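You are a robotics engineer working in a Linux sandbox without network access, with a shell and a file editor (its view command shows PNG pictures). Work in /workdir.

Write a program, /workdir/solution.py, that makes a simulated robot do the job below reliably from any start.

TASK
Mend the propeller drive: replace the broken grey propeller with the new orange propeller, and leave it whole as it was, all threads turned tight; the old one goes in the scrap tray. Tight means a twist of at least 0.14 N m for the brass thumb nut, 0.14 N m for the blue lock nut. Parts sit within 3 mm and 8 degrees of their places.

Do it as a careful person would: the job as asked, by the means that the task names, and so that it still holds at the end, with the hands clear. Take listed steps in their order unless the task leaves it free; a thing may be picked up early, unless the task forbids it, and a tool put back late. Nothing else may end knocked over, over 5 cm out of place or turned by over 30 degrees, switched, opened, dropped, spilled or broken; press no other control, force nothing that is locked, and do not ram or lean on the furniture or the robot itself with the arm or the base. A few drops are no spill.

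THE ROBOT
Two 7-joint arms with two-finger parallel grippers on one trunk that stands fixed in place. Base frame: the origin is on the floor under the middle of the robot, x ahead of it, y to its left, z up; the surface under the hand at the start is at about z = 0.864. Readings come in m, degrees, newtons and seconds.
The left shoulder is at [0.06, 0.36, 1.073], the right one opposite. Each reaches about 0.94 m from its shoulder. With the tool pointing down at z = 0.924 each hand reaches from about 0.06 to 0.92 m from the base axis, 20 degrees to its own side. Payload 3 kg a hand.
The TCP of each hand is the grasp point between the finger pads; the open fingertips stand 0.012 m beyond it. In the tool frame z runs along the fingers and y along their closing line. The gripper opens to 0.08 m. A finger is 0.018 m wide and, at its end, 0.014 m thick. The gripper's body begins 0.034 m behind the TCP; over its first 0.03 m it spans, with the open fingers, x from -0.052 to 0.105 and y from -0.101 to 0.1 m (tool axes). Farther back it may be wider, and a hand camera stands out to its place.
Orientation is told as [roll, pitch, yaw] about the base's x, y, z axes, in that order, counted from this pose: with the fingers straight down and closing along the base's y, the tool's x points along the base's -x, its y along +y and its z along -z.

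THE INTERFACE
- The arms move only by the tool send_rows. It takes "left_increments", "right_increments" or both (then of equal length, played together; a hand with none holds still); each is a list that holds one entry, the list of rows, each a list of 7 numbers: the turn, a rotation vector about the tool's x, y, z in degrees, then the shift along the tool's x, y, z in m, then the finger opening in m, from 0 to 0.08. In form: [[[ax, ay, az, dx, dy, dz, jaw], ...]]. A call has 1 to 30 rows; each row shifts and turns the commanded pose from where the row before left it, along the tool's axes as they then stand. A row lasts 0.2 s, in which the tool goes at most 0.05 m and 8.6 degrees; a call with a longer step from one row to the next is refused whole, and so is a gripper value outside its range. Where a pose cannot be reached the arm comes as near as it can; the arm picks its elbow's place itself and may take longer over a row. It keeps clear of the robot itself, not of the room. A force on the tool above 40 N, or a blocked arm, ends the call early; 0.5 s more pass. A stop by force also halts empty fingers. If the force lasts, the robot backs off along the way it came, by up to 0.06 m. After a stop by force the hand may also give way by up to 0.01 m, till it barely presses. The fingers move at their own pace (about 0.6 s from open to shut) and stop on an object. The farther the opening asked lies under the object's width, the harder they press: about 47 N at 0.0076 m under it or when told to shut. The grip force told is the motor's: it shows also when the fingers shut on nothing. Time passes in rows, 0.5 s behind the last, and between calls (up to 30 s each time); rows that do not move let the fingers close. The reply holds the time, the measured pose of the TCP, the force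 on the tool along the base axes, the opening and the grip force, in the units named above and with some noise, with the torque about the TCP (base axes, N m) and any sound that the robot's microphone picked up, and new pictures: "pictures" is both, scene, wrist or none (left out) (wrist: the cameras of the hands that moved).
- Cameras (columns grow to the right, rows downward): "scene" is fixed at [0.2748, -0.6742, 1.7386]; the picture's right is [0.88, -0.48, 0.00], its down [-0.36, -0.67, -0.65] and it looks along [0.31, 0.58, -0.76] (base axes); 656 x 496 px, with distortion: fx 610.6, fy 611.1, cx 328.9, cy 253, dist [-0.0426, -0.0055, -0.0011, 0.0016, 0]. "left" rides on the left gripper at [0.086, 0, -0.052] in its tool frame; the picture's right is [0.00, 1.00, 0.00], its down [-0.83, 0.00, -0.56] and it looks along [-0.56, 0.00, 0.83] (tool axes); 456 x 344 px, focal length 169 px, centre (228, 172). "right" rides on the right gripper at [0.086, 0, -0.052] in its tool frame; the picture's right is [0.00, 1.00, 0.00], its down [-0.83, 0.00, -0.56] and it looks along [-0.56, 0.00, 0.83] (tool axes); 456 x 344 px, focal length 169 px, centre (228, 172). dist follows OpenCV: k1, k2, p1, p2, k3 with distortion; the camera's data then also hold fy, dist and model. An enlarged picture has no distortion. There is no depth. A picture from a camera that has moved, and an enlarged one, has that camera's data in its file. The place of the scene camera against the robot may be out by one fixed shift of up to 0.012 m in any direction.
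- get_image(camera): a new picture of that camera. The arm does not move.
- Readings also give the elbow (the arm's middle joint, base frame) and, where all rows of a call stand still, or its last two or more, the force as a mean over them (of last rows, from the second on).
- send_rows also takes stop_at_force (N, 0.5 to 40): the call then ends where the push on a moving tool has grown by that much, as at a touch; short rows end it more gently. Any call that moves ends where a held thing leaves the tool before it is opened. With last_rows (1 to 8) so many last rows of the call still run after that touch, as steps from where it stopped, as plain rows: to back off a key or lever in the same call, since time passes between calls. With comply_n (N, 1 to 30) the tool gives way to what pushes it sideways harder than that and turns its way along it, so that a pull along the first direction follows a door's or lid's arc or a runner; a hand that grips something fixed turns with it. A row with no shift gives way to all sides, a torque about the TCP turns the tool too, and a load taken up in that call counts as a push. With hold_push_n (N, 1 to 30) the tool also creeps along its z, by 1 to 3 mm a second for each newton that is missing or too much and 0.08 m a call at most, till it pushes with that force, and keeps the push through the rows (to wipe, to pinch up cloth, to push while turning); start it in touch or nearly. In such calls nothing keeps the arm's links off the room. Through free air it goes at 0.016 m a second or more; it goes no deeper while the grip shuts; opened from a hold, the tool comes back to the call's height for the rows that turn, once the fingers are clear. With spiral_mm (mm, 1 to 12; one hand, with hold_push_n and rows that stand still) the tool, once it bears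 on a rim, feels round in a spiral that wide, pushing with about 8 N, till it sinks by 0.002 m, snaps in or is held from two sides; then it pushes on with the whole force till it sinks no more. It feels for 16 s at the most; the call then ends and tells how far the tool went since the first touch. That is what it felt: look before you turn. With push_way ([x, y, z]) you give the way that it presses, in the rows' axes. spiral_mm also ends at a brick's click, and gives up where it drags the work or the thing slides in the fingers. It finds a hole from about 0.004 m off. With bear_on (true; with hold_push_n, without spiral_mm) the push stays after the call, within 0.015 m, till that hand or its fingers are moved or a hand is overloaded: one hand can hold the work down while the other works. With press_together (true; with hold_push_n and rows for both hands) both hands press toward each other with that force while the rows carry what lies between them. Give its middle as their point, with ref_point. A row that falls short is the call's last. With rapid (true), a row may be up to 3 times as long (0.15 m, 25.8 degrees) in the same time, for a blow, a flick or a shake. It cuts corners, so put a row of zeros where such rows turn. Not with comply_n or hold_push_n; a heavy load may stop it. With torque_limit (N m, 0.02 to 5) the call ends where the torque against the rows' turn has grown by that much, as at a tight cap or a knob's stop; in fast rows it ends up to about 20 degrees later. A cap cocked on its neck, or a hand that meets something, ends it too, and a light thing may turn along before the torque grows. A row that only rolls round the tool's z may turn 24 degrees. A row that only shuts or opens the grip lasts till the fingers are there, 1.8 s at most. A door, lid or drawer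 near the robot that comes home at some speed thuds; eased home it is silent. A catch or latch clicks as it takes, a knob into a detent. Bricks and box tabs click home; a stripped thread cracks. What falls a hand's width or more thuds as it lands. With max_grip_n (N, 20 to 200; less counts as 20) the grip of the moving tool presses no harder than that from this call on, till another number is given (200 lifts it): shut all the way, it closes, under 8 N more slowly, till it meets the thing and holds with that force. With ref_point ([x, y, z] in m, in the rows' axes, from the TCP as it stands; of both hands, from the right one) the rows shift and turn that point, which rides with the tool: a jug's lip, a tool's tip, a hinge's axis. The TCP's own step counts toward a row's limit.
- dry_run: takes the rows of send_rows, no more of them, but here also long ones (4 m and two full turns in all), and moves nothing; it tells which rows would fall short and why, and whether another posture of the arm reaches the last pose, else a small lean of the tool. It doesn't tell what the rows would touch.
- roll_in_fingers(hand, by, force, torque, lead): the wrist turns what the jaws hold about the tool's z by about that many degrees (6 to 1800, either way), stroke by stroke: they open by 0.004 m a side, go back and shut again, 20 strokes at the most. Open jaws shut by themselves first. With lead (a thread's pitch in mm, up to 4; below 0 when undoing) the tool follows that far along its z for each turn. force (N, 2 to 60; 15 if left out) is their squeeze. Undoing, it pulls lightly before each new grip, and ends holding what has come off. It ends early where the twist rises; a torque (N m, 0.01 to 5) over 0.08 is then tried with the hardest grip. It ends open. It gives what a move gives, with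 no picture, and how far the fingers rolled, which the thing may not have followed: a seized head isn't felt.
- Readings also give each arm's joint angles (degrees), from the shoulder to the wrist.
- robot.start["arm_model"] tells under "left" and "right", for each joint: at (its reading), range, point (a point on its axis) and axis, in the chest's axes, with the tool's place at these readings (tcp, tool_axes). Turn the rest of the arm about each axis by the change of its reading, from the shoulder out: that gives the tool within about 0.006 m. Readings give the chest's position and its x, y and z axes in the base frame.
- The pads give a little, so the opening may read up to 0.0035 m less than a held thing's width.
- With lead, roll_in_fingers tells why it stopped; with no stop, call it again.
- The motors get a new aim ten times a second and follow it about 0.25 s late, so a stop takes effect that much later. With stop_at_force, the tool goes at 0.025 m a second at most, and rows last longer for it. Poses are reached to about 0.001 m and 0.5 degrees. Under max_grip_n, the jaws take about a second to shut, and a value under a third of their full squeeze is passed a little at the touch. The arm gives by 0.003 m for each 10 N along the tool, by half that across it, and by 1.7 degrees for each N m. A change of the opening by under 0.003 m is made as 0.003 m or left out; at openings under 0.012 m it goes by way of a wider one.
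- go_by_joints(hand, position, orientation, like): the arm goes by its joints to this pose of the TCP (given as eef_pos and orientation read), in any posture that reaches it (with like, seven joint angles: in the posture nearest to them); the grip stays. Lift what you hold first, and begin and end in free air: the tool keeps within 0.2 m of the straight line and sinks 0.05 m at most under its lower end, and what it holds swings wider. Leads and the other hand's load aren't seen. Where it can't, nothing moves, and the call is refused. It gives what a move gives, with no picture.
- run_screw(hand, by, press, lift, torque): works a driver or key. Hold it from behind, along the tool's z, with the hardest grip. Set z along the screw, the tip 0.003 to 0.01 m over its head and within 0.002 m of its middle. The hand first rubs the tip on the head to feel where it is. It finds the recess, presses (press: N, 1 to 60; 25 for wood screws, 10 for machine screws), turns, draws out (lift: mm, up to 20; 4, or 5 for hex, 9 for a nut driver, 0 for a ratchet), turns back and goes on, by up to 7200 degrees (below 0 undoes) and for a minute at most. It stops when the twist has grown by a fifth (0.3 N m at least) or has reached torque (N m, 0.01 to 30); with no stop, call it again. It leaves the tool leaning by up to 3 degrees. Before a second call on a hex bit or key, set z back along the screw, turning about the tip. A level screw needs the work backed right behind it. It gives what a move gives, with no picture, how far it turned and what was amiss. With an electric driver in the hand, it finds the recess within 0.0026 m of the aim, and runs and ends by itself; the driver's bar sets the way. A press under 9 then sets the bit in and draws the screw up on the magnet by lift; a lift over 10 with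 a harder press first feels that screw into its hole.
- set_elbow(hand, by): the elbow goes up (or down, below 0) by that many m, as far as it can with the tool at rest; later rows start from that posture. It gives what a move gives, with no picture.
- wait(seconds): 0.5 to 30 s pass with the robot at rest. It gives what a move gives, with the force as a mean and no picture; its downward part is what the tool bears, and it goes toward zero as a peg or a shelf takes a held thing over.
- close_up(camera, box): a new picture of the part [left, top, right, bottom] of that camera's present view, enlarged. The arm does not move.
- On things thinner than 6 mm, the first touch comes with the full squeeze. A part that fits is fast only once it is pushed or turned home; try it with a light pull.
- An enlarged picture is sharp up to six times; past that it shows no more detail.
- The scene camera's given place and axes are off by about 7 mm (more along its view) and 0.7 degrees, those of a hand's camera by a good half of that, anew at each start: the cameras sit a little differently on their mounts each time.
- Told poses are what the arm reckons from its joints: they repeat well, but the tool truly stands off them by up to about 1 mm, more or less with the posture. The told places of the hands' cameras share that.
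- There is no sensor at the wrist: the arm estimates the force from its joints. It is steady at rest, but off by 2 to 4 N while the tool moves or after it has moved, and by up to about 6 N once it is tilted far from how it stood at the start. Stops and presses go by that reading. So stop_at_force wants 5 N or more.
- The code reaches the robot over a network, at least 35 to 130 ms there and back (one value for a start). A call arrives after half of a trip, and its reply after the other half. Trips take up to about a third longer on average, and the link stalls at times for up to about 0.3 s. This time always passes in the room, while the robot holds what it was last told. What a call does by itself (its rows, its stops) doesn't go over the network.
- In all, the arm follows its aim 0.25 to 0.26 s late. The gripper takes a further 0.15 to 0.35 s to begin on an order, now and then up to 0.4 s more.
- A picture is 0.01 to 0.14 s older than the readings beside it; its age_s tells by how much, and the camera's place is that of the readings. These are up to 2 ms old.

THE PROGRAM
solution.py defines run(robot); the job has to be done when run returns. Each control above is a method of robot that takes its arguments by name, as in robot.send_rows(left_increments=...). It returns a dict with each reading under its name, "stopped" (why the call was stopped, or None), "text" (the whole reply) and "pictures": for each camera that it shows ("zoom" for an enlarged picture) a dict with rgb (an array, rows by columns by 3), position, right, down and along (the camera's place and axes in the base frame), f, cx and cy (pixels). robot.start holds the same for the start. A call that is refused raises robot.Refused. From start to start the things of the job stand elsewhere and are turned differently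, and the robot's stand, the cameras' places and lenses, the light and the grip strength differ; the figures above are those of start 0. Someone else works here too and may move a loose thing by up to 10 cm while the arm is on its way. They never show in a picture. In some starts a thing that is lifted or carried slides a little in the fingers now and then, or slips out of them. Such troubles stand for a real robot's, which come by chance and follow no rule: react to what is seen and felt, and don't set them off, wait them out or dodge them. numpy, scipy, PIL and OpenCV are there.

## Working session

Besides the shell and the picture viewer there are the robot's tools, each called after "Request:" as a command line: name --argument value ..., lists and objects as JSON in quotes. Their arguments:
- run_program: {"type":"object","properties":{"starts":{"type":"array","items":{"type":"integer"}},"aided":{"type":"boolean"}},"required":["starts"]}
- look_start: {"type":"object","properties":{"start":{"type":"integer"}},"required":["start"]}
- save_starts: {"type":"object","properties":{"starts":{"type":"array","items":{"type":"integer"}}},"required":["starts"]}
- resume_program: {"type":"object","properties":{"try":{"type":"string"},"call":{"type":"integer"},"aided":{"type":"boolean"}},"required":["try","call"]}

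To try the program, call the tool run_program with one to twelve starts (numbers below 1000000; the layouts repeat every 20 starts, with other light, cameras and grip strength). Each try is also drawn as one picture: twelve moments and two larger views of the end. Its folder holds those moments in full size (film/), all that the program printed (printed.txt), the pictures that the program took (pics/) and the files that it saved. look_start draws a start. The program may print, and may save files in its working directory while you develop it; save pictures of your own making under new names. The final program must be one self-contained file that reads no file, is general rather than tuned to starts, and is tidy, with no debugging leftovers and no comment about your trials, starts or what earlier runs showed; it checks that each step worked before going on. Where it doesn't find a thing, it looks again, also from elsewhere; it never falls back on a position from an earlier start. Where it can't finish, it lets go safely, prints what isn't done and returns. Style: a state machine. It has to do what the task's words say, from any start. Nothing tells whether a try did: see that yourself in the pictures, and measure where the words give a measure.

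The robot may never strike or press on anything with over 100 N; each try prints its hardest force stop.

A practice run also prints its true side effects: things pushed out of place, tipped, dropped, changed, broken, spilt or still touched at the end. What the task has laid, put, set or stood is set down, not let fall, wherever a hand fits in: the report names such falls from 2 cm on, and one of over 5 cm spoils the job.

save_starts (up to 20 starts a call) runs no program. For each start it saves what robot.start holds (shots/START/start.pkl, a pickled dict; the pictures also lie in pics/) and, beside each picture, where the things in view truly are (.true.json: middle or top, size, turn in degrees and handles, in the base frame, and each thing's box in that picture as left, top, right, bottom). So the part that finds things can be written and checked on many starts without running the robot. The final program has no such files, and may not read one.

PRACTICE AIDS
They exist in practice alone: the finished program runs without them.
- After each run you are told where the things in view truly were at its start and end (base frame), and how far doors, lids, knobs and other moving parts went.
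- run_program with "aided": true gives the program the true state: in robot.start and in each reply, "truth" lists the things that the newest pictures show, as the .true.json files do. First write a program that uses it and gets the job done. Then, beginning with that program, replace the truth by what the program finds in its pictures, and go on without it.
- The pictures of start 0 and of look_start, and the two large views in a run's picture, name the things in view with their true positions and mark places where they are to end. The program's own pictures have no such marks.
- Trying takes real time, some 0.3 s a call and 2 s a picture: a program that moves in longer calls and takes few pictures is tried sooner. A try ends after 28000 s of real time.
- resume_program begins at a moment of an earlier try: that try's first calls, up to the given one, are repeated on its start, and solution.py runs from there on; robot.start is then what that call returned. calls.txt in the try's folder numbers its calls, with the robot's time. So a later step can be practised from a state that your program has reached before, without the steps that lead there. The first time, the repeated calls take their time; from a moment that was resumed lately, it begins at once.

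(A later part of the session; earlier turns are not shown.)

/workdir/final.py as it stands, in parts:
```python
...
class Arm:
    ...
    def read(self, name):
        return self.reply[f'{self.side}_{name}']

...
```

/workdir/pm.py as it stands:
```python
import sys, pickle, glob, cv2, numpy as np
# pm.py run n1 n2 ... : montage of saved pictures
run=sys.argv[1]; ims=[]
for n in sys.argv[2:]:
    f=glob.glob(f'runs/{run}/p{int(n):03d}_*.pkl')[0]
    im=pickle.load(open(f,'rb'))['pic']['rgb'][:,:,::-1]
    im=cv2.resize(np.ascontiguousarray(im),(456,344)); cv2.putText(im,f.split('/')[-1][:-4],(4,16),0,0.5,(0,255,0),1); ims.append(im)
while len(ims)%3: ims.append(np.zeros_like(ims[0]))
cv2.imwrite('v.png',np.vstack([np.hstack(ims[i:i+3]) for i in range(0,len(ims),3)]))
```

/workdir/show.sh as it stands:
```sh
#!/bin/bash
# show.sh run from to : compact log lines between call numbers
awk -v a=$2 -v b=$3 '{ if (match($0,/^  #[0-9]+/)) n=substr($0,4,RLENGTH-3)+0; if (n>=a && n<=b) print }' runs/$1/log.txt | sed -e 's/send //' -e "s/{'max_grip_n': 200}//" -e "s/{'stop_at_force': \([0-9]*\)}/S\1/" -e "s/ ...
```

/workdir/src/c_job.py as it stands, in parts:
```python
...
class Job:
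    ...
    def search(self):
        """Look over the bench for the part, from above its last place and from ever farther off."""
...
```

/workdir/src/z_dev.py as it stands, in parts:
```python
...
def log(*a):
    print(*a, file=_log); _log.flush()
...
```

Request:
run_program --starts '[0,1,2,3,4,5,6,7]' --aided true

```text
start 0: the program ran to its end; ended at 259 s after 180 calls; force stops 0; side effects: none; picture: runs/026_start0/film.png
truly, at the start (base frame, m): new orange propeller middle [0.63, -0.28, 0.89], turned -90.0 degrees; spinner cone middle [0.675, 0.02, 1.013], turned -90.0 degrees; broken grey propeller middle [0.675, 0.038, 0.982], turned -90.0 degrees; scrap tray top [0.645, 0.36, 0.868], turned -90.0 degrees; propeller leaflet middle [0.784, -0.334, 0.997], turned -93.0 degrees; scrap tray middle [0.645, 0.36, 0.875], turned -90.0 degrees
truly, at the end (base frame, m): new orange propeller middle [0.63, -0.28, 0.89], turned -90.0 degrees; propeller washer middle [0.675, 0.02, 0.991], turned -90.0 degrees; brass thumb nut middle [0.675, 0.02, 0.999], turned -90.0 degrees; blue lock nut middle [0.675, 0.02, 1.01], turned -90.0 degrees; spinner cone middle [0.667, 0.295, 0.892], turned -18.0 degrees; broken grey propeller middle [0.675, 0.038, 0.982], turned -90.0 degrees; scrap tray top [0.645, 0.36, 0.868], turned -90.0 degrees; scrap tray middle [0.645, 0.36, 0.875], turned -90.0 degrees; propeller leaflet middle [0.784, -0.334, 0.997], turned -93.0 degrees
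truly, parts that move: upper right workbench drawer slides from 0 (shut) to 300 (open) mm: 0 at the start, 0 to 0 on the way, 0 at the end; lower right workbench drawer slides from 0 (shut) to 300 (open) mm: 0 at the start, 0 to 0 on the way, 0 at the end; vice jaw slides from 0 (shut) to 80 (open) mm: 0 at the start, 0 to 0 on the way, 0 at the end; upper left workbench drawer slides from 0 (shut) to 300 (open) mm: 0 at the start, 0 to 0 on the way, 0 at the end; lower left workbench drawer slides from 0 (shut) to 300 (open) mm: 0 at the start, 0 to 0 on the way, 0 at the end; vice handle turns from 0 (shut) to 7200 (open) degrees: 0 at the start, 0 to 0 on the way, 0 at the end
PARK: the spinner cone slipped out of the fingers
MOUNT: the spinner cone slipped out of the fingers
PICK_UP: the spinner cone is not where it was
PICK_UP: the spinner cone is not where it was
PICK_UP: the spinner cone is not where it was
PICK_UP: the spinner cone is not where it was
PARK: the spinner cone slipped out of the fingers
PICK_UP: the spinner cone is not where it was
PARK: the spinner cone slipped out of the fingers
PICK_UP: the spinner cone is not where it was
Not done: fit the spinner cone; take off the spinner cone; fit the spinner cone

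start 1: the program ran to its end; ended at 374 s after 210 calls; force stops 0; side effects: none; picture: runs/026_start1/film.png
truly, at the start (base frame, m): new orange propeller middle [0.63, -0.28, 0.89], turned -90.0 degrees; spinner cone middle [0.675, 0.02, 1.013], turned -90.0 degrees; broken grey propeller middle [0.675, 0.038, 0.982], turned -90.0 degrees; scrap tray top [0.645, 0.36, 0.868], turned -90.0 degrees
truly, at the end (base frame, m): new orange propeller middle [0.63, -0.28, 0.89], turned -90.0 degrees; propeller washer middle [0.675, 0.02, 0.991], turned -90.0 degrees; brass thumb nut middle [0.675, 0.02, 0.999], turned -90.0 degrees; blue lock nut middle [0.675, 0.02, 1.01], turned -90.0 degrees; spinner cone middle [0.629, 0.322, 0.892], turned -96.0 degrees; broken grey propeller middle [0.675, 0.038, 0.982], turned -90.0 degrees; scrap tray top [0.642, 0.36, 0.868], turned -91.0 degrees; scrap tray middle [0.642, 0.36, 0.875], turned -91.0 degrees; propeller leaflet middle [0.807, -0.302, 0.997], turned -93.0 degrees
truly, parts that move: upper right workbench drawer slides from 0 (shut) to 300 (open) mm: 0 at the start, 0 to 0 on the way, 0 at the end; lower right workbench drawer slides from 0 (shut) to 300 (open) mm: 0 at the start, 0 to 0 on the way, 0 at the end; upper left workbench drawer slides from 0 (shut) to 300 (open) mm: 0 at the start, 0 to 0 on the way, 0 at the end; lower left workbench drawer slides from 0 (shut) to 300 (open) mm: 0 at the start, 0 to 0 on the way, 0 at the end; vice jaw slides from 0 (shut) to 80 (open) mm: 0 at the start, 0 to 0 on the way, 0 at the end
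PARK: the spinner cone slipped out of the fingers
PICK_UP: the spinner cone is not where it was
PICK_UP: the spinner cone slipped out of the fingers
PICK_UP: the spinner cone slipped out of the fingers
PICK_UP: the spinner cone is not where it was
PICK_UP: the spinner cone is not where it was
PICK_UP: the spinner cone is not where it was
PICK_UP: the spinner cone is not where it was
PICK_UP: the spinner cone is not where it was
Not done: take off the spinner cone; fit the spinner cone; take off the spinner cone; fit the spinner cone

start 2: the program ran to its end; ended at 238 s after 160 calls; force stops 0; side effects: none; picture: runs/026_start2/film.png
truly, at the start (base frame, m): new orange propeller middle [0.63, -0.28, 0.89], turned -90.0 degrees; spinner cone middle [0.675, 0.02, 1.013], turned -90.0 degrees; broken grey propeller middle [0.675, 0.038, 0.982], turned -90.0 degrees; scrap tray top [0.645, 0.36, 0.868], turned -90.0 degrees
truly, at the end (base frame, m): new orange propeller middle [0.63, -0.28, 0.89], turned -90.0 degrees; propeller washer middle [0.675, 0.02, 0.991], turned -90.0 degrees; brass thumb nut middle [0.675, 0.02, 0.999], turned -90.0 degrees; blue lock nut middle [0.675, 0.02, 1.01], turned -90.0 degrees; spinner cone middle [0.665, 0.425, 0.892], turned -175.0 degrees; broken grey propeller middle [0.675, 0.038, 0.982], turned -90.0 degrees; scrap tray top [0.645, 0.36, 0.868], turned -90.0 degrees; scrap tray middle [0.645, 0.36, 0.875], turned -90.0 degrees; propeller leaflet middle [0.795, -0.328, 0.997], turned -90.0 degrees
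truly, parts that move: upper right workbench drawer slides from 0 (shut) to 300 (open) mm: 0 at the start, 0 to 0 on the way, 0 at the end; lower right workbench drawer slides from 0 (shut) to 300 (open) mm: 0 at the start, 0 to 0 on the way, 0 at the end; vice jaw slides from 0 (shut) to 80 (open) mm: 0 at the start, 0 to 0 on the way, 0 at the end; upper left workbench drawer slides from 0 (shut) to 300 (open) mm: 0 at the start, 0 to 0 on the way, 0 at the end; lower left workbench drawer slides from 0 (shut) to 300 (open) mm: 0 at the start, 0 to 0 on the way, 0 at the end; vice handle turns from 0 (shut) to 7200 (open) degrees: 0 at the start, 0 to 0 on the way, 0 at the end
MOUNT: the spinner cone slipped out of the fingers
PICK_UP: the spinner cone is not where it was
PICK_UP: the spinner cone is not where it was
PARK: the spinner cone slipped out of the fingers
PICK_UP: the spinner cone is not where it was
PICK_UP: the spinner cone is not where it was
PICK_UP: the spinner cone is not where it was
PICK_UP: the spinner cone is not where it was
PICK_UP: the spinner cone is not where it was
Not done: fit the spinner cone; take off the spinner cone; fit the spinner cone

start 3: the program ran to its end; ended at 395 s after 230 calls; force stops 0; side effects: spinner cone on the floor; picture: runs/026_start3/film.png
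truly, at the start (base frame, m): new orange propeller middle [0.63, -0.28, 0.89], turned -90.0 degrees; spinner cone middle [0.675, 0.02, 1.013], turned -90.0 degrees; broken grey propeller middle [0.675, 0.038, 0.982], turned -90.0 degrees; scrap tray top [0.645, 0.36, 0.868], turned -90.0 degrees; propeller leaflet middle [0.799, -0.313, 0.997], turned -85.0 degrees; scrap tray middle [0.645, 0.36, 0.875], turned -90.0 degrees
truly, at the end (base frame, m): new orange propeller middle [0.63, -0.28, 0.89], turned -90.0 degrees; propeller washer middle [0.675, 0.02, 0.991], turned -90.0 degrees; brass thumb nut middle [0.675, 0.02, 0.999], turned -90.0 degrees; blue lock nut middle [0.675, 0.02, 1.01], turned -90.0 degrees; spinner cone middle [0.12, 0.16, 0.07], turned -9.0 degrees; broken grey propeller middle [0.675, 0.038, 0.982], turned -90.0 degrees; scrap tray top [0.645, 0.36, 0.868], turned -90.0 degrees; scrap tray middle [0.645, 0.36, 0.875], turned -90.0 degrees; propeller leaflet middle [0.799, -0.313, 0.997], turned -85.0 degrees
truly, parts that move: upper right workbench drawer slides from 0 (shut) to 300 (open) mm: 0 at the start, 0 to 0 on the way, 0 at the end; lower right workbench drawer slides from 0 (shut) to 300 (open) mm: 0 at the start, 0 to 0 on the way, 0 at the end; upper left workbench drawer slides from 0 (shut) to 300 (open) mm: 0 at the start, 0 to 0 on the way, 0 at the end; lower left workbench drawer slides from 0 (shut) to 300 (open) mm: 0 at the start, 0 to 0 on the way, 0 at the end
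PARK: the spinner cone slipped out of the fingers
PICK_UP: the spinner cone is not where it was
PICK_UP: the spinner cone is not where it was
PICK_UP: the spinner cone is not where it was
PICK_UP: the spinner cone is not where it was
PICK_UP: the spinner cone is not where it was
PICK_UP: the spinner cone is not where it was
PICK_UP: the spinner cone is not where it was
PICK_UP: the spinner cone is not where it was
Not done: take off the spinner cone; fit the spinner cone; take off the spinner cone; fit the spinner cone

start 4: the program ran to its end; ended at 432 s after 251 calls; force stops 0; side effects: spinner cone on the floor; picture: runs/026_start4/film.png
truly, at the start (base frame, m): new orange propeller middle [0.63, -0.28, 0.89], turned -90.0 degrees; spinner cone middle [0.675, 0.02, 1.013], turned -90.0 degrees; broken grey propeller middle [0.675, 0.039, 0.982], turned -90.0 degrees; scrap tray top [0.645, 0.36, 0.868], turned -90.0 degrees; propeller leaflet middle [0.785, -0.324, 0.997], turned -85.0 degrees; scrap tray middle [0.645, 0.36, 0.875], turned -90.0 degrees
truly, at the end (base frame, m): new orange propeller middle [0.63, -0.28, 0.89], turned -90.0 degrees; propeller washer middle [0.675, 0.02, 0.991], turned -90.0 degrees; brass thumb nut middle [0.675, 0.02, 0.999], turned -90.0 degrees; blue lock nut middle [0.675, 0.02, 1.01], turned -90.0 degrees; spinner cone middle [0.536, 0.128, 0.025], turned 160.0 degrees; broken grey propeller middle [0.675, 0.039, 0.982], turned -90.0 degrees; scrap tray top [0.645, 0.36, 0.868], turned -90.0 degrees; scrap tray middle [0.645, 0.36, 0.875], turned -90.0 degrees; propeller leaflet middle [0.785, -0.324, 0.997], turned -85.0 degrees
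truly, parts that move: upper right workbench drawer slides from 0 (shut) to 300 (open) mm: 0 at the start, 0 to 0 on the way, 0 at the end; lower right workbench drawer slides from 0 (shut) to 300 (open) mm: 0 at the start, 0 to 0 on the way, 0 at the end; upper left workbench drawer slides from 0 (shut) to 300 (open) mm: 0 at the start, 0 to 0 on the way, 0 at the end; lower left workbench drawer slides from 0 (shut) to 300 (open) mm: 0 at the start, 0 to 0 on the way, 0 at the end
PARK: the spinner cone slipped out of the fingers
PICK_UP: the spinner cone is not where it was
PICK_UP: the spinner cone is not where it was
PICK_UP: the spinner cone is not where it was
PICK_UP: the spinner cone is not where it was
PICK_UP: the spinner cone is not where it was
PICK_UP: the spinner cone is not where it was
PICK_UP: the spinner cone is not where it was
PICK_UP: the spinner cone is not where it was
Not done: take off the spinner cone; fit the spinner cone; take off the spinner cone; fit the spinner cone

start 5: the program ran to its end; ended at 284 s after 175 calls; force stops 0; side effects: none; picture: runs/026_start5/film.png
truly, at the start (base frame, m): new orange propeller middle [0.63, -0.33, 0.89], turned -90.0 degrees; spinner cone middle [0.675, -0.03, 1.013], turned -90.0 degrees; broken grey propeller middle [0.675, -0.011, 0.982], turned -90.0 degrees; scrap tray top [0.645, 0.31, 0.868], turned -90.0 degrees; scrap tray middle [0.645, 0.31, 0.875], turned -90.0 degrees; propeller leaflet middle [0.794, -0.389, 0.997], turned -85.0 degrees
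truly, at the end (base frame, m): new orange propeller middle [0.63, -0.33, 0.89], turned -90.0 degrees; brass thumb nut middle [0.675, -0.03, 0.999], turned -90.0 degrees; blue lock nut middle [0.675, -0.03, 1.01], turned -90.0 degrees; spinner cone middle [0.628, 0.36, 0.896], turned -86.0 degrees; broken grey propeller middle [0.675, -0.011, 0.982], turned -90.0 degrees; scrap tray top [0.645, 0.31, 0.868], turned -90.0 degrees; scrap tray middle [0.645, 0.31, 0.875], turned -90.0 degrees; propeller leaflet middle [0.794, -0.389, 0.997], turned -85.0 degrees
truly, parts that move: upper right workbench drawer slides from 0 (shut) to 300 (open) mm: 0 at the start, 0 to 0 on the way, 0 at the end; lower right workbench drawer slides from 0 (shut) to 300 (open) mm: 0 at the start, 0 to 0 on the way, 0 at the end; vice jaw slides from 0 (shut) to 80 (open) mm: 0 at the start, 0 to 0 on the way, 0 at the end; upper left workbench drawer slides from 0 (shut) to 300 (open) mm: 0 at the start, 0 to 0 on the way, 0 at the end; lower left workbench drawer slides from 0 (shut) to 300 (open) mm: 0 at the start, 0 to 0 on the way, 0 at the end; vice handle turns from 0 (shut) to 7200 (open) degrees: 0 at the start, 0 to 0 on the way, 0 at the end
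MOUNT: the spinner cone slipped out of the fingers
PICK_UP: the spinner cone is not where it was
PICK_UP: the spinner cone is not where it was
PICK_UP: the spinner cone is not where it was
PICK_UP: the spinner cone is not where it was
PICK_UP: the spinner cone is not where it was
PICK_UP: the spinner cone is not where it was
PICK_UP: the spinner cone is not where it was
PICK_UP: the spinner cone is not where it was
Not done: fit the spinner cone; take off the spinner cone; fit the spinner cone

start 6: the program ran to its end; ended at 214 s after 137 calls; force stops 0; side effects: none; picture: runs/026_start6/film.png
truly, at the start (base frame, m): new orange propeller middle [0.63, -0.28, 0.89], turned -90.0 degrees; spinner cone middle [0.675, 0.02, 1.013], turned -90.0 degrees; broken grey propeller middle [0.675, 0.039, 0.982], turned -90.0 degrees; scrap tray top [0.645, 0.36, 0.868], turned -90.0 degrees
truly, at the end (base frame, m): new orange propeller middle [0.63, -0.28, 0.89], turned -90.0 degrees; propeller washer middle [0.675, 0.02, 0.991], turned -90.0 degrees; brass thumb nut middle [0.675, 0.02, 0.999], turned -90.0 degrees; blue lock nut middle [0.675, 0.02, 1.01], turned -90.0 degrees; spinner cone middle [0.641, 0.321, 0.893], turned -89.0 degrees; broken grey propeller middle [0.675, 0.039, 0.982], turned -90.0 degrees; scrap tray top [0.645, 0.36, 0.868], turned -90.0 degrees; scrap tray middle [0.645, 0.36, 0.875], turned -90.0 degrees; propeller leaflet middle [0.814, -0.323, 0.997], turned -84.0 degrees
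truly, parts that move: upper right workbench drawer slides from 0 (shut) to 300 (open) mm: 0 at the start, 0 to 0 on the way, 0 at the end; lower right workbench drawer slides from 0 (shut) to 300 (open) mm: 0 at the start, 0 to 0 on the way, 0 at the end; upper left workbench drawer slides from 0 (shut) to 300 (open) mm: 0 at the start, 0 to 0 on the way, 0 at the end; lower left workbench drawer slides from 0 (shut) to 300 (open) mm: 0 at the start, 0 to 0 on the way, 0 at the end
PARK: the spinner cone slipped out of the fingers
PICK_UP: the spinner cone is not where it was
PICK_UP: the spinner cone is not where it was
PICK_UP: the spinner cone is not where it was
PICK_UP: the spinner cone is not where it was
PICK_UP: the spinner cone is not where it was
PICK_UP: the spinner cone is not where it was
PICK_UP: the spinner cone is not where it was
PICK_UP: the spinner cone is not where it was
Not done: take off the spinner cone; fit the spinner cone; take off the spinner cone; fit the spinner cone

start 7: the program ran to its end; ended at 246 s after 161 calls; force stops 0; side effects: none; picture: runs/026_start7/film.png
truly, at the start (base frame, m): new orange propeller middle [0.63, -0.28, 0.89], turned -90.0 degrees; spinner cone middle [0.675, 0.02, 1.013], turned -90.0 degrees; broken grey propeller middle [0.675, 0.038, 0.982], turned -90.0 degrees; scrap tray top [0.645, 0.36, 0.868], turned -90.0 degrees; scrap tray middle [0.645, 0.36, 0.875], turned -90.0 degrees; propeller leaflet middle [0.793, -0.307, 0.997], turned -83.0 degrees
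truly, at the end (base frame, m): new orange propeller middle [0.63, -0.28, 0.89], turned -90.0 degrees; spinner cone middle [0.675, 0.02, 1.013], turned -90.0 degrees; broken grey propeller middle [0.675, 0.038, 0.982], turned -90.0 degrees; scrap tray top [0.645, 0.36, 0.868], turned -90.0 degrees; scrap tray middle [0.645, 0.36, 0.875], turned -90.0 degrees; propeller leaflet middle [0.793, -0.307, 0.997], turned -83.0 degrees
truly, parts that move: upper right workbench drawer slides from 0 (shut) to 300 (open) mm: 0 at the start, 0 to 0 on the way, 0 at the end; lower right workbench drawer slides from 0 (shut) to 300 (open) mm: 0 at the start, 0 to 0 on the way, 0 at the end; vice jaw slides from 0 (shut) to 80 (open) mm: 0 at the start, 0 to 0 on the way, 0 at the end; upper left workbench drawer slides from 0 (shut) to 300 (open) mm: 0 at the start, 0 to 0 on the way, 0 at the end; vice handle turns from 0 (shut) to 7200 (open) degrees: 0 at the start, 0 to 0 on the way, 0 at the end; lower left workbench drawer slides from 0 (shut) to 300 (open) mm: 0 at the start, 0 to 0 on the way, 0 at the end
TAKE_OFF: the spinner cone slipped out of the fingers
TAKE_OFF: the spinner cone slipped out of the fingers
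TAKE_OFF: the spinner cone slipped out of the fingers
The propeller is replaced.
```

```bash
cd /workdir; ./show.sh 026_start6 26 75 170 | sed -e 's/ F\[[^]]*\]//' | head -120
```

```text
#26 t40 l n8 p[0.6747,0.0194,1.0296] o[0.0,0.0,-89.9] w0.0541 g41 J-54  
TRUE cone [0.675,0.02,1.027] -90.0 0
#27 t42 l n7 p[0.6747,0.0194,1.0964] o[0.0,0.0,-89.9] w0.0541 g41 J-55  
TRUE cone [0.675,0.02,1.093] -90.0 0
STATE park spinner cone call 27
POSTURE [0.66  0.66  0.904] [-90.   0.] room 0.111
INJECTED DROP spinner cone
#28 t45 l n11 p[0.6679,0.3169,0.9575] o[-0.1,0.2,-89.9] w0.0616 g0 J-82  
TRUE cone [0.64,0.32,0.893] -89.0 119
#29 t47 l n1 p[0.6679,0.3168,0.9575] o[-0.1,0.2,-89.9] w0.0000 g29 J-82  
TRUE cone [0.641,0.321,0.893] -89.0 118
SETBACK the spinner cone slipped out of the fingers
STATE recover spinner cone call 29
#30 t48 l n1 p[0.6679,0.3168,0.9575] o[-0.1,0.2,-89.9] w0.0801 g0 J-82  
#31 t50 l n5 p[0.6682,0.3171,1.0815] o[0.0,0.2,-89.9] w0.0801 g0 J-84  
#32 t50 r n1 p[0.5004,-0.3403,1.2244] o[0.0,-0.2,0.2] w0.0801 g0 J4  
#33 t51 l n1 p[0.6681,0.3169,1.0812] o[-0.1,0.2,-89.9] w0.0801 g0 J-84  
STATE search spinner cone call 33
#34 t52 l n3 p[0.6678,0.3169,1.1443] o[-0.1,0.2,-89.9] w0.0801 g0 J-84  
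#35 t54 l n4 p[0.6676,0.3172,1.1441] o[0.0,0.1,0.2] w0.0801 g0 J5  
#36 t55 l n1 p[0.69,0.3163,1.1438] o[0.0,0.2,-0.1] w0.0801 g0 J5  
#37 close_up left p008_search_spinner
LOCATE CONE_SHAPE [0.6658 0.2366 0.864 ] ang 0.0 col 0.59 edge 0.12
#38 close_up left p009_search_spinner
LOCATE CONE_SHAPE [0.6707 0.2377 0.8453] ang 0.0 col 0.00 edge 0.32
LYING [0.6574 0.2505 0.868 ] ang 90.8 col 0.00 edge 0.59 -> False False
LOCATE CONE_SHAPE [0.627  0.2421 0.864 ] ang 0.0 col 0.41 edge 0.19
#39 close_up left p010_search_spinner
LOCATE CONE_SHAPE [0.6258 0.2535 0.8907] ang 0.0 col 0.00 edge 0.30
LYING [0.6427 0.2507 0.868 ] ang 88.5 col 0.00 edge 0.57 -> False False
LOCATE CONE_SHAPE [0.9442 0.1916 0.864 ] ang 0.0 col 0.06 edge 0.15
#40 close_up left p011_search_spinner
LOCATE CONE_SHAPE [0.6509 0.2536 0.8907] ang 0.0 col 0.00 edge 0.37
LYING [0.6574 0.2507 0.868 ] ang 90.1 col 0.00 edge 0.58 -> False False
#41 close_up left p012_search_spinner
LOCATE CONE_SHAPE [0.6482 0.2657 0.9006] ang 0.0 col 0.00 edge 0.43
LYING [0.6498 0.3192 0.868 ] ang 185.4 col 0.00 edge 0.68 -> True True
STATE pick_up spinner cone call 41
#42 t67 l n4 p[0.6495,0.3195,0.9696] o[0.0,0.0,-0.1] w0.0801 g0 J6  
#43 close_up left p013_pick_up_spinner
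LOCATE CONE_SHAPE [0.6551 0.3209 0.8651] ang 0.0 col 0.00 edge 0.27
LYING [0.65   0.3221 0.868 ] ang 185.3 col 0.00 edge 0.54 -> False True
SETBACK the spinner cone is not where it was
STATE recover spinner cone call 43
#44 t70 l n1 p[0.6496,0.3195,0.9697] o[0.0,0.1,-0.1] w0.0801 g0 J6  
#45 t71 l n4 p[0.6498,0.3192,1.081] o[-0.1,0.1,-0.1] w0.0801 g0 J5  
#46 t72 r n1 p[0.5004,-0.3403,1.2244] o[0.0,-0.2,0.2] w0.0801 g0 J4  
#47 t73 l n1 p[0.6499,0.3191,1.081] o[0.0,0.1,-0.1] w0.0801 g0 J5  
STATE search spinner cone call 47
#48 t74 l n3 p[0.6498,0.3193,1.1444] o[0.0,0.1,-0.1] w0.0801 g0 J4  
#49 t76 l n1 p[0.6898,0.3197,1.1448] o[0.0,0.1,-0.1] w0.0801 g0 J5  
#50 close_up left p014_search_spinner
LOCATE CONE_SHAPE [0.6662 0.2427 0.864 ] ang 0.0 col 0.61 edge 0.22
#51 close_up left p015_search_spinner
LOCATE CONE_SHAPE [0.6706 0.2373 0.8438] ang 0.0 col 0.00 edge 0.35
LYING [0.6606 0.2514 0.868 ] ang 85.4 col 0.00 edge 0.57 -> False True
LOCATE CONE_SHAPE [0.6265 0.2434 0.864 ] ang 0.0 col 0.44 edge 0.23
#52 close_up left p016_search_spinner
LOCATE CONE_SHAPE [0.6255 0.2515 0.8837] ang 0.0 col 0.00 edge 0.29
LYING [0.628  0.2507 0.868 ] ang 88.5 col 0.00 edge 0.51 -> False True
LOCATE CONE_SHAPE [0.9455 0.1905 0.864 ] ang 0.0 col 0.06 edge 0.14
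#53 close_up left p017_search_spinner
LOCATE CONE_SHAPE [0.6621 0.2485 0.8751] ang 0.0 col 0.00 edge 0.34
LYING [0.6587 0.2512 0.868 ] ang 85.4 col 0.00 edge 0.55 -> False True
#54 close_up left p018_search_spinner
LOCATE CONE_SHAPE [0.657  0.3204 0.8851] ang 0.0 col 0.00 edge 0.40
LYING [0.6498 0.3194 0.868 ] ang 185.4 col 0.00 edge 0.69 -> True True
STATE pick_up spinner cone call 54
#55 t88 l n4 p[0.6499,0.3197,0.971] o[-0.1,0.0,-0.1] w0.0801 g0 J5  
#56 close_up left p019_pick_up_spinner
LOCATE CONE_SHAPE [0.6543 0.3211 0.8638] ang 0.0 col 0.00 edge 0.26
LYING [0.6482 0.3223 0.868 ] ang 184.1 col 0.00 edge 0.42 -> False True
SETBACK the spinner cone is not where it was
STATE recover spinner cone call 56
#57 t92 l n1 p[0.65,0.3196,0.9687] o[0.0,0.1,-0.1] w0.0801 g0 J5  
#58 t93 l n4 p[0.6495,0.3195,1.081] o[-0.1,0.0,-0.1] w0.0801 g0 J4  
#59 t94 r n1 p[0.5004,-0.3403,1.2244] o[0.0,-0.2,0.2] w0.0801 g0 J4  
#60 t95 l n1 p[0.6496,0.3196,1.0806] o[0.0,0.1,-0.1] w0.0801 g0 J4  
STATE search spinner cone call 60
#61 t96 l n3 p[0.65,0.3195,1.1437] o[-0.1,0.1,-0.1] w0.0801 g0 J4  
#62 t97 l n1 p[0.6901,0.3195,1.1431] o[0.0,0.2,-0.2] w0.0801 g0 J5  
#63 close_up left p020_search_spinner
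LOCATE CONE_SHAPE [0.6662 0.2435 0.864 ] ang 0.0 col 0.60 edge 0.24
#64 close_up left p021_search_spinner
LOCATE CONE_SHAPE [0.6516 0.2534 0.8907] ang 0.0 col 0.00 edge 0.38
LYING [0.6585 0.2503 0.868 ] ang 90.3 col 0.00 edge 0.53 -> False True
LOCATE CONE_SHAPE [0.6268 0.2436 0.864 ] ang 0.0 col 0.43 edge 0.22
#65 close_up left p022_search_spinner
LOCATE CONE_SHAPE [0.6257 0.2529 0.8871] ang 0.0 col 0.00 edge 0.32
LYING [0.6251 0.2511 0.868 ] ang 94.4 col 0.00 edge 0.47 -> False True
LOCATE CONE_SHAPE [0.9457 0.2079 0.864 ] ang 0.0 col 0.05 edge 0.18
#66 close_up left p023_search_spinner
LOCATE CONE_SHAPE [0.6577 0.2537 0.8907] ang 0.0 col 0.00 edge 0.34
LYING [0.6609 0.2512 0.868 ] ang 85.7 col 0.00 edge 0.54 -> False True
#67 close_up left p024_search_spinner
LOCATE CONE_SHAPE [0.6567 0.3202 0.885 ] ang 0.0 col 0.00 edge 0.40
LYING [0.6498 0.3192 0.868 ] ang 185.5 col 0.00 edge 0.68 -> True True
STATE pick_up spinner cone call 67
#68 t109 l n4 p[0.6496,0.3193,0.9688] o[0.0,0.0,-0.1] w0.0801 g0 J5  
#69 close_up left p025_pick_up_spinner
LOCATE CONE_SHAPE [0.6554 0.3211 0.8651] ang 0.0 col 0.00 edge 0.26
LYING [0.6506 0.3223 0.868 ] ang 185.5 col 0.00 edge 0.56 -> False True
SETBACK the spinner cone is not where it was
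STATE recover spinner cone call 69
#70 t112 l n1 p[0.65,0.3193,0.9692] o[0.0,0.1,-0.1] w0.0801 g0 J5  
#71 t113 l n4 p[0.6501,0.3193,1.0811] o[-0.1,0.1,-0.1] w0.0801 g0 J4  
#72 t114 r n1 p[0.5002,-0.3401,1.2244] o[0.0,-0.2,0.2] w0.0801 g0 J4  
#73 t115 l n1 p[0.6501,0.3193,1.0807] o[0.0,0.1,-0.1] w0.0801 g0 J4  
STATE search spinner cone call 73
#74 t116 l n3 p[0.6498,0.3193,1.1441] o[0.0,0.1,-0.1] w0.0801 g0 J4  
#75 t117 l n1 p[0.6902,0.3191,1.1451] o[0.0,0.1,-0.1] w0.0801 g0 J5  
```

```bash
cd /workdir && python3 pm.py 026_start6 8 9 10 12 13 19; for s in 0 1 2 3 4 5; do echo == $s; grep -E -A4 "INJECTED" runs/026_start$s/log.txt | grep -E "TRUE|send" | sed -e 's/ F\[.*//' -e 's/, /,/g' | cut -c1-100; done
```

```text
== 0
  #70 t102 send l n15 p[0.6711,0.2375,1.0955] o[0.2,0.2,-90.4]
        TRUE cone [0.667,0.292,0.892] -19.0 118
  #71 t103 send l n1 p[0.671,0.2376,1.0956] o[0.2,0.2,-90.4]
        TRUE cone [0.665,0.292,0.892] -19.0 117
  #132 t190 send l n17 p[0.6614,0.2852,1.097] o[0.0,0.2,-116.5]
        TRUE cone [0.667,0.294,0.892] -18.0 117
  #133 t192 send l n1 p[0.6614,0.2852,1.097] o[0.0,0.2,-116.4]
  #163 t236 send l n6 p[0.6631,0.2865,0.9872] o[-0.1,-0.1,-115.9]
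        TRUE cone [0.667,0.295,0.892] -18.0 117
  #164 t238 send l n1 p[0.6631,0.2865,0.9871] o[-0.1,-0.1,-115.9]
== 1
  #28 t46 send l n12 p[0.6677,0.3598,0.9576] o[0.0,-0.1,-89.8]
        TRUE cone [0.643,0.313,0.893] -90.0 118
  #29 t48 send l n1 p[0.6677,0.3597,0.9576] o[0.0,-0.1,-89.8]
  #61 t107 send l n6 p[0.6314,0.3155,0.936] o[-0.2,-32.3,-9.4]
        TRUE cone [0.634,0.317,0.892] -93.0 119
  #62 t109 send l n1 p[0.6314,0.3155,0.9365] o[-0.2,-32.3,-9.4]
        TRUE cone [0.634,0.317,0.892] -93.0 117
  #83 t152 send l n8 p[0.6148,0.3198,0.9474] o[0.0,-32.0,-10.6]
        TRUE cone [0.629,0.322,0.892] -96.0 110
        TRUE tray [0.642,0.36,0.875] -91.0 0
  #84 t153 send l n1 p[0.6148,0.3198,0.9475] o[0.0,-32.0,-10.6]
== 2
  #45 t72 send l n15 p[0.672,0.1934,1.0975] o[-0.1,-0.1,-90.5]
        TRUE cone [0.668,0.333,0.892] -168.0 112
  #46 t73 send l n1 p[0.672,0.1933,1.0974] o[-0.1,-0.1,-90.5]
        TRUE cone [0.668,0.331,0.892] -165.0 118
  #92 t143 send l n2 p[0.6653,0.4314,1.0972] o[-0.1,0.2,-90.2]
        TRUE cone [0.665,0.425,0.892] -175.0 117
  #93 t144 send l n1 p[0.6653,0.4313,1.0973] o[-0.1,0.3,-90.2]
== 3
  #28 t43 send l n8 p[0.6693,0.3174,1.0967] o[-0.2,-0.2,-90.0]
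        TRUE cone [0.2,0.274,0.171] -134.0 91
  #29 t44 send l n1 p[0.6693,0.3174,1.0967] o[-0.2,-0.2,-90.0]
        TRUE cone [0.118,0.156,0.071] -31.0 108
== 4
  #28 t44 send l n8 p[0.6687,0.3174,1.0966] o[-0.1,-0.1,-90.3]
        TRUE cone [0.3,0.313,0.072] -94.0 96
  #29 t45 send l n1 p[0.6687,0.3174,1.0968] o[-0.1,-0.1,-90.3]
        TRUE cone [0.576,0.166,0.037] 174.0 80
== 5
  #45 t72 send l n8 p[0.6726,0.3167,0.9573] o[0.0,0.2,-89.9]
        TRUE cone [0.628,0.36,0.896] -86.0 91
  #46 t73 send l n1 p[0.6726,0.3169,0.9573] o[0.0,0.1,-89.9]
```

View /workdir/v.png

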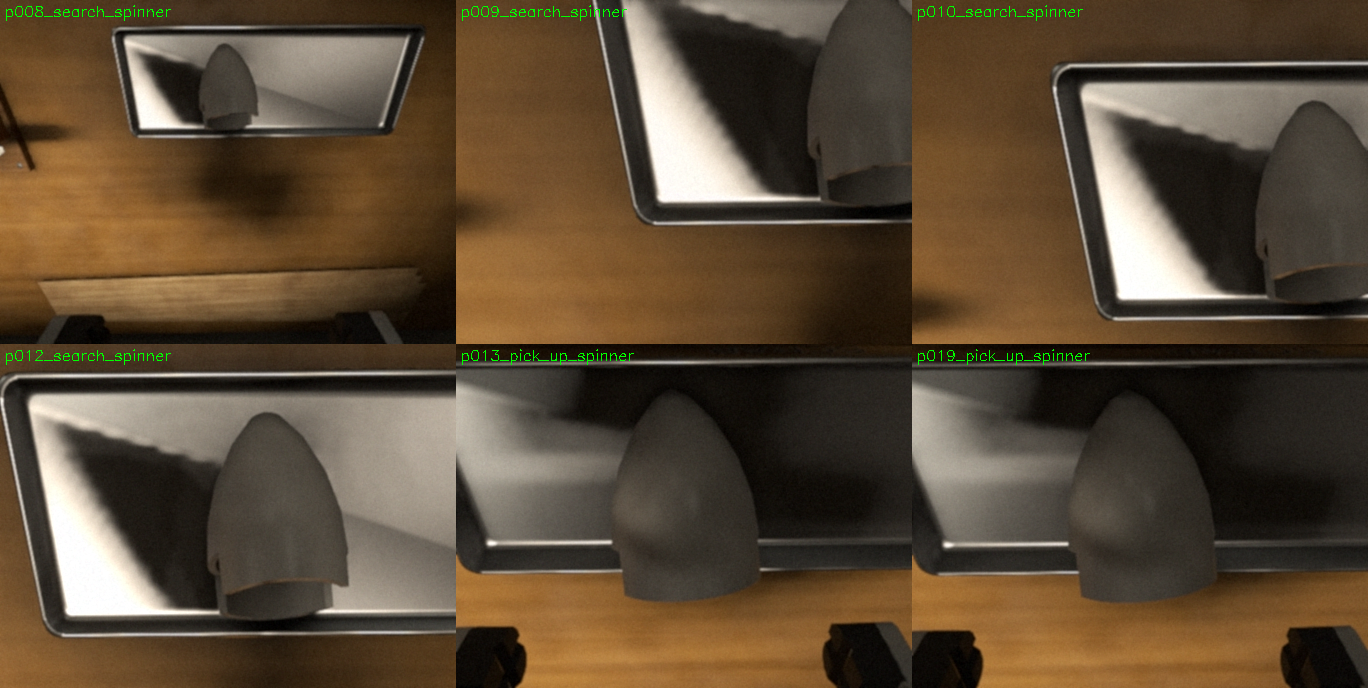

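```bash
cd /workdir && cat slips.py; for d in runs/0{12,13,14,15,16,17,18,19,23}_*; do [ -f $d/log.txt ] && python3 - $d <<'E'
import sys,re
L=open(sys.argv[1]+'/log.txt').read().split('\n')
st=''
for i,l in enumerate(L):
    if l.startswith('STATE'): st=l
    if 'SETBACK' in l and 'slipped' in l and not any('INJECTED' in x for x in L[max(0,i-8):i]):
        c=[x for x in L[max(0,i-4):i] if x.startswith('  #')][-1]
        t=[x.strip() for x in L[max(0,i-3):i+6] if 'TRUE' in x]
        print(sys.argv[1][5:], st[6:30], re.search(r'n\d+ p\[[^]]*\]',c).group(0), t[-1:] )
E
done
```

```text
import re,sys,glob,numpy as np
pat=re.compile(r'#(\d+) t(\d+) (\w+) ([lr]) n(\d+) p\[(.*?)\] o\[(.*?)\] F\[.*?\] w([\d.]+) g(\d+)')
KEY={'spinner':'cone','blue':'blue','brass':'brass','washer':'washer','old':'old','new':'new'}
for run in sys.argv[1:]:
    L=open(run+'/log.txt').read().split('\n'); part=None; ep=None; eps=[]; last=None
    for l in L:
        if l.startswith('STATE'):
            w=l.split(); part=KEY.get(w[2]); st=w[1]
        m=pat.search(l)
        if m:
            n,t=int(m[1]),int(m[2]); p=np.array(eval(m[6])); w=float(m[8]); g=int(m[9])
            left='left the tool' in l
            held=g>15 and w>0.015
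            if ep is None and held: ep=dict(part=part,st=st,n=n,t0=t,p=p,z0=p[2],d=0,off=[],tl=None,calls=0)
            elif ep is not None:
                ep['d']+=np.linalg.norm(p-ep['p']); ep['p']=p
                if ep['tl'] is None and ep['d']>0.01: ep['tl']=lt
                if left or not held:
                    ep['T']=t-(ep['tl'] or t); ep['slip']=left; ep['z']=p[2]
                    if ep['d']>0.02: eps.append(ep)
                    ep=None
            last=p; lt=t
        m=re.search(r'TRUE (\w+) \[(.*?)\]',l)
        if m and ep and m[1]==ep['part']: ep['off'].append(round(1000*(last[2]-eval(m[2])[2])))
    print(run,'lifts',len(eps),'dist %.1f'%sum(e['d'] for e in eps),'time',sum(e['T'] for e in eps),'slips',sum(e['slip'] for e in eps))
    out=[]
    for e in eps:
        o=e['off']; sl=(max(o)-min(o)) if o else 0
        out.append('%s%s(%.2fm %ds%s)'%('*' if e['slip'] else '',e['part'],e['d'],e['T'],' s%d'%sl if sl>1 else ''))
    print('   ',' '.join(out))
018_start11 mount washer call 294 n8 p[0.8134, 0.3849, 0.9725] ['TRUE washer [0.818, 0.388, 0.866] -32.0 0']
018_start11 park brass thumb nut cal n8 p[0.7654, 0.2084, 1.0061] ['TRUE brass [0.742, 0.257, 0.869] -30.0 180']
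018_start11 park brass thumb nut cal n8 p[0.7661, 0.209, 1.0002] ['TRUE brass [0.767, 0.206, 0.869] 22.0 180']
018_start11 pick_up brass thumb nut  n4 p[0.7655, 0.2078, 0.9023] ['TRUE brass [0.765, 0.207, 0.869] -142.0 180']
018_start11 pick_up brass thumb nut  n4 p[0.7664, 0.2083, 0.9031] ['TRUE brass [0.765, 0.206, 0.869] 114.0 180']
018_start11 pick_up brass thumb nut  n4 p[0.766, 0.2084, 0.903] []
018_start11 park brass thumb nut cal n8 p[0.7655, 0.2082, 1.0068] ['TRUE brass [0.798, 0.176, 0.869] 169.0 180']
018_start13 park washer call 233 n13 p[0.7544, 0.4822, 1.08] []
018_start16 park old propeller call  n12 p[0.6564, 0.1002, 1.0815] ['TRUE old [0.576, 0.11, 0.87] -131.0 180']
018_start4 pick_up new propeller ca n4 p[0.6297, -0.2787, 0.9254] ['TRUE new [0.631, -0.28, 0.89] -89.0 0']
018_start4 pick_up brass thumb nut  n4 p[0.7623, 0.188, 0.9027] ['TRUE brass [0.762, 0.186, 0.869] -84.0 0']
018_start4 park brass thumb nut cal n8 p[0.7622, 0.189, 1.0048] ['TRUE brass [0.778, 0.14, 0.869] 51.0 180']
018_start4 pick_up brass thumb nut  n4 p[0.7628, 0.1884, 0.9021] ['TRUE brass [0.763, 0.184, 0.869] 127.0 180']
018_start4 park brass thumb nut cal n8 p[0.7628, 0.1898, 0.9941] ['TRUE brass [0.747, 0.22, 0.878] -157.0 90']
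018_start8 park blue lock nut call  n8 p[0.7678, 0.2623, 1.0837] []
018_start9 mount brass thumb nut ca n8 p[0.7733, 0.3595, 0.9956] ['TRUE brass [0.773, 0.386, 0.869] -19.0 0']
023_start24 park spinner cone call 2 n20 p[0.6596, 0.6601, 0.9256] ['TRUE cone [0.662, 0.612, 0.901] -91.0 0']
023_start25 park spinner cone call 3 n6 p[0.6687, 0.6118, 0.988] ['TRUE cone [0.779, 0.628, 0.889] -85.0 118']
```

```bash
cd /workdir && ./show.sh 026_start1 44 84 170 | grep -v -E "LOCATE" | head -90
```

```text
#44 t68 r n1 p[0.501,-0.3404,1.224] o[0.1,0.2,0.1] F[0.8,1.5,-0.7] w0.0799 g0 J4  
#45 t69 l n1 p[0.6548,0.2523,1.0802] o[0.1,0.0,0.0] F[1.4,2.7,-0.8] w0.0799 g0 J12  
STATE search spinner cone call 45
#46 t70 l n3 p[0.6548,0.2523,1.1437] o[0.1,0.0,0.0] F[3.3,0.6,-1.9] w0.0799 g0 J11  
#47 t72 l n1 p[0.6902,0.2524,1.1437] o[0.1,0.0,0.0] F[2.0,0.6,-1.8] w0.0799 g0 J12  
#48 close_up left p011_search_spinner
#49 close_up left p012_search_spinner
LYING [0.6545 0.2424 0.868 ] ang 194.6 col 0.00 edge 0.54 -> False True
#50 close_up left p013_search_spinner
LYING [0.6245 0.2516 0.868 ] ang 95.5 col 0.00 edge 0.54 -> False True
#51 close_up left p014_search_spinner
LYING [0.6982 0.0629 0.864 ] ang 169.1 col 0.58 edge 0.45 -> False True
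#52 close_up left p015_search_spinner
LYING [0.6243 0.2515 0.868 ] ang 94.5 col 0.00 edge 0.54 -> False True
#53 close_up left p016_search_spinner
LYING [0.6514 0.3067 0.868 ] ang 161.9 col 0.00 edge 0.65 -> True True
STATE pick_up spinner cone call 53
#54 t87 l n4 p[0.6521,0.3074,0.9697] o[0.0,-0.1,0.0] F[1.1,0.4,-0.2] w0.0799 g0 J7  
#55 close_up left p017_pick_up_spinner
LYING [0.6518 0.3117 0.868 ] ang 170.5 col 0.00 edge 0.68 -> True True
POSTURE [0.652 0.312 0.903] [ -9. -32.] room 0.012
#56 t92 l n4 p[0.6518,0.3072,1.0793] o[0.1,0.0,0.0] F[1.5,2.0,-0.5] w0.0799 g0 J6  
#57 t94 l n6 p[0.6208,0.3172,1.08] o[-0.1,-32.3,-9.5] F[1.5,1.7,2.0] w0.0799 g0 J-14  
#58 t100 l n26 p[0.6208,0.3172,0.9529] o[-0.2,-32.2,-9.3] F[3.3,1.0,1.5] w0.0799 g0 J-32 S5 
#59 t103 l n13 p[0.6518,0.3115,0.9029] o[-0.2,-32.2,-9.4] F[2.6,0.1,-0.1] w0.0799 g0 J-35 S5 
#60 t105 l n1 p[0.6523,0.3117,0.9029] o[-0.2,-32.2,-9.4] F[2.8,1.6,0.0] w0.0510 g37 J-35  
TRUE cone [0.643,0.314,0.892] -91.0 118
INJECTED DROP spinner cone
#61 t107 l n6 p[0.6314,0.3155,0.936] o[-0.2,-32.3,-9.4] F[2.6,2.1,1.0] w0.0589 g0 J-34  
TRUE cone [0.634,0.317,0.892] -93.0 119
#62 t109 l n1 p[0.6314,0.3155,0.9365] o[-0.2,-32.3,-9.4] F[1.6,2.6,1.3] w0.0000 g26 J-34  
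TRUE cone [0.634,0.317,0.892] -93.0 117
SETBACK the spinner cone slipped out of the fingers
STATE recover spinner cone call 62
#63 t110 l n1 p[0.6314,0.3155,0.9365] o[-0.2,-32.3,-9.4] F[1.7,2.7,1.4] w0.0799 g0 J-34  
#64 t112 l n7 p[0.6001,0.3211,0.9866] o[-0.1,-32.2,-9.4] F[3.1,0.9,0.7] w0.0799 g0 J-27  
#65 t114 l n4 p[0.5997,0.3205,1.0796] o[-0.1,-32.2,-9.4] F[3.2,0.0,-0.7] w0.0799 g0 J-17  
#66 t115 l n5 p[0.6003,0.3208,1.1001] o[0.1,-0.1,-9.4] F[1.1,0.9,-0.4] w0.0799 g0 J-6  
#67 t117 l n4 p[0.5008,0.3403,1.2234] o[-0.3,-0.1,0.0] F[0.5,0.0,0.1] w0.0799 g0 J-2  
#68 t118 r n1 p[0.5008,-0.3402,1.2239] o[0.1,0.2,0.1] F[-0.1,1.5,-0.5] w0.0799 g0 J4  
#69 t118 l n1 p[0.5007,0.3402,1.2236] o[-0.2,0.1,-0.1] F[0.4,-0.1,0.2] w0.0799 g0 J-2  
STATE search spinner cone call 69
#70 t120 l n5 p[0.6904,0.3153,1.1445] o[0.0,0.0,0.0] F[0.2,1.4,1.0] w0.0799 g0 J6  
#71 close_up left p018_search_spinner
#72 close_up left p019_search_spinner
LYING [0.6582 0.2511 0.868 ] ang 89.5 col 0.00 edge 0.55 -> False True
#73 close_up left p020_search_spinner
LYING [0.6273 0.2511 0.868 ] ang 90.4 col 0.00 edge 0.54 -> False True
#74 close_up left p021_search_spinner
LYING [0.6274 0.2511 0.868 ] ang 90.0 col 0.00 edge 0.55 -> False True
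#75 close_up left p022_search_spinner
LYING [0.6422 0.3136 0.868 ] ang 170.5 col 0.00 edge 0.67 -> True True
STATE pick_up spinner cone call 75
#76 t132 l n4 p[0.6421,0.314,0.9692] o[0.0,-0.2,0.1] F[1.2,0.7,-0.2] w0.0799 g0 J8  
#77 close_up left p023_pick_up_spinner
LYING [0.6424 0.3147 0.868 ] ang 169.5 col 0.00 edge 0.63 -> True True
POSTURE [0.642 0.315 0.903] [-10. -32.] room 0.015
#78 t136 l n4 p[0.6427,0.3139,1.0794] o[0.0,-0.1,0.0] F[1.6,0.2,-1.7] w0.0799 g0 J6  
#79 t138 l n6 p[0.6117,0.3208,1.0799] o[-0.1,-32.1,-10.6] F[2.9,-0.3,0.7] w0.0799 g0 J-19  
#80 t144 l n26 p[0.6116,0.3205,0.9535] o[0.0,-32.0,-10.6] F[3.3,1.3,2.1] w0.0799 g0 J-39 S5 
#81 t147 l n12 p[0.6427,0.3146,0.9022] o[0.0,-32.0,-10.6] F[2.7,0.0,1.2] w0.0799 g0 J-43 S5 
#82 t149 l n1 p[0.6426,0.3147,0.902] o[0.0,-32.0,-10.6] F[3.1,0.0,1.1] w0.0505 g36 J-43  
INJECTED DROP spinner cone
#83 t152 l n8 p[0.6148,0.3198,0.9474] o[0.0,-32.0,-10.6] F[2.0,0.2,-0.3] w0.0585 g0 J-40  
TRUE cone [0.629,0.322,0.892] -96.0 110
TRUE tray [0.642,0.36,0.875] -91.0 0
#84 t153 l n1 p[0.6148,0.3198,0.9475] o[0.0,-32.0,-10.6] F[1.9,0.2,-0.3] w0.0000 g28 J-40  
SETBACK the spinner cone slipped out of the fingers
STATE recover spinner cone call 84
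```

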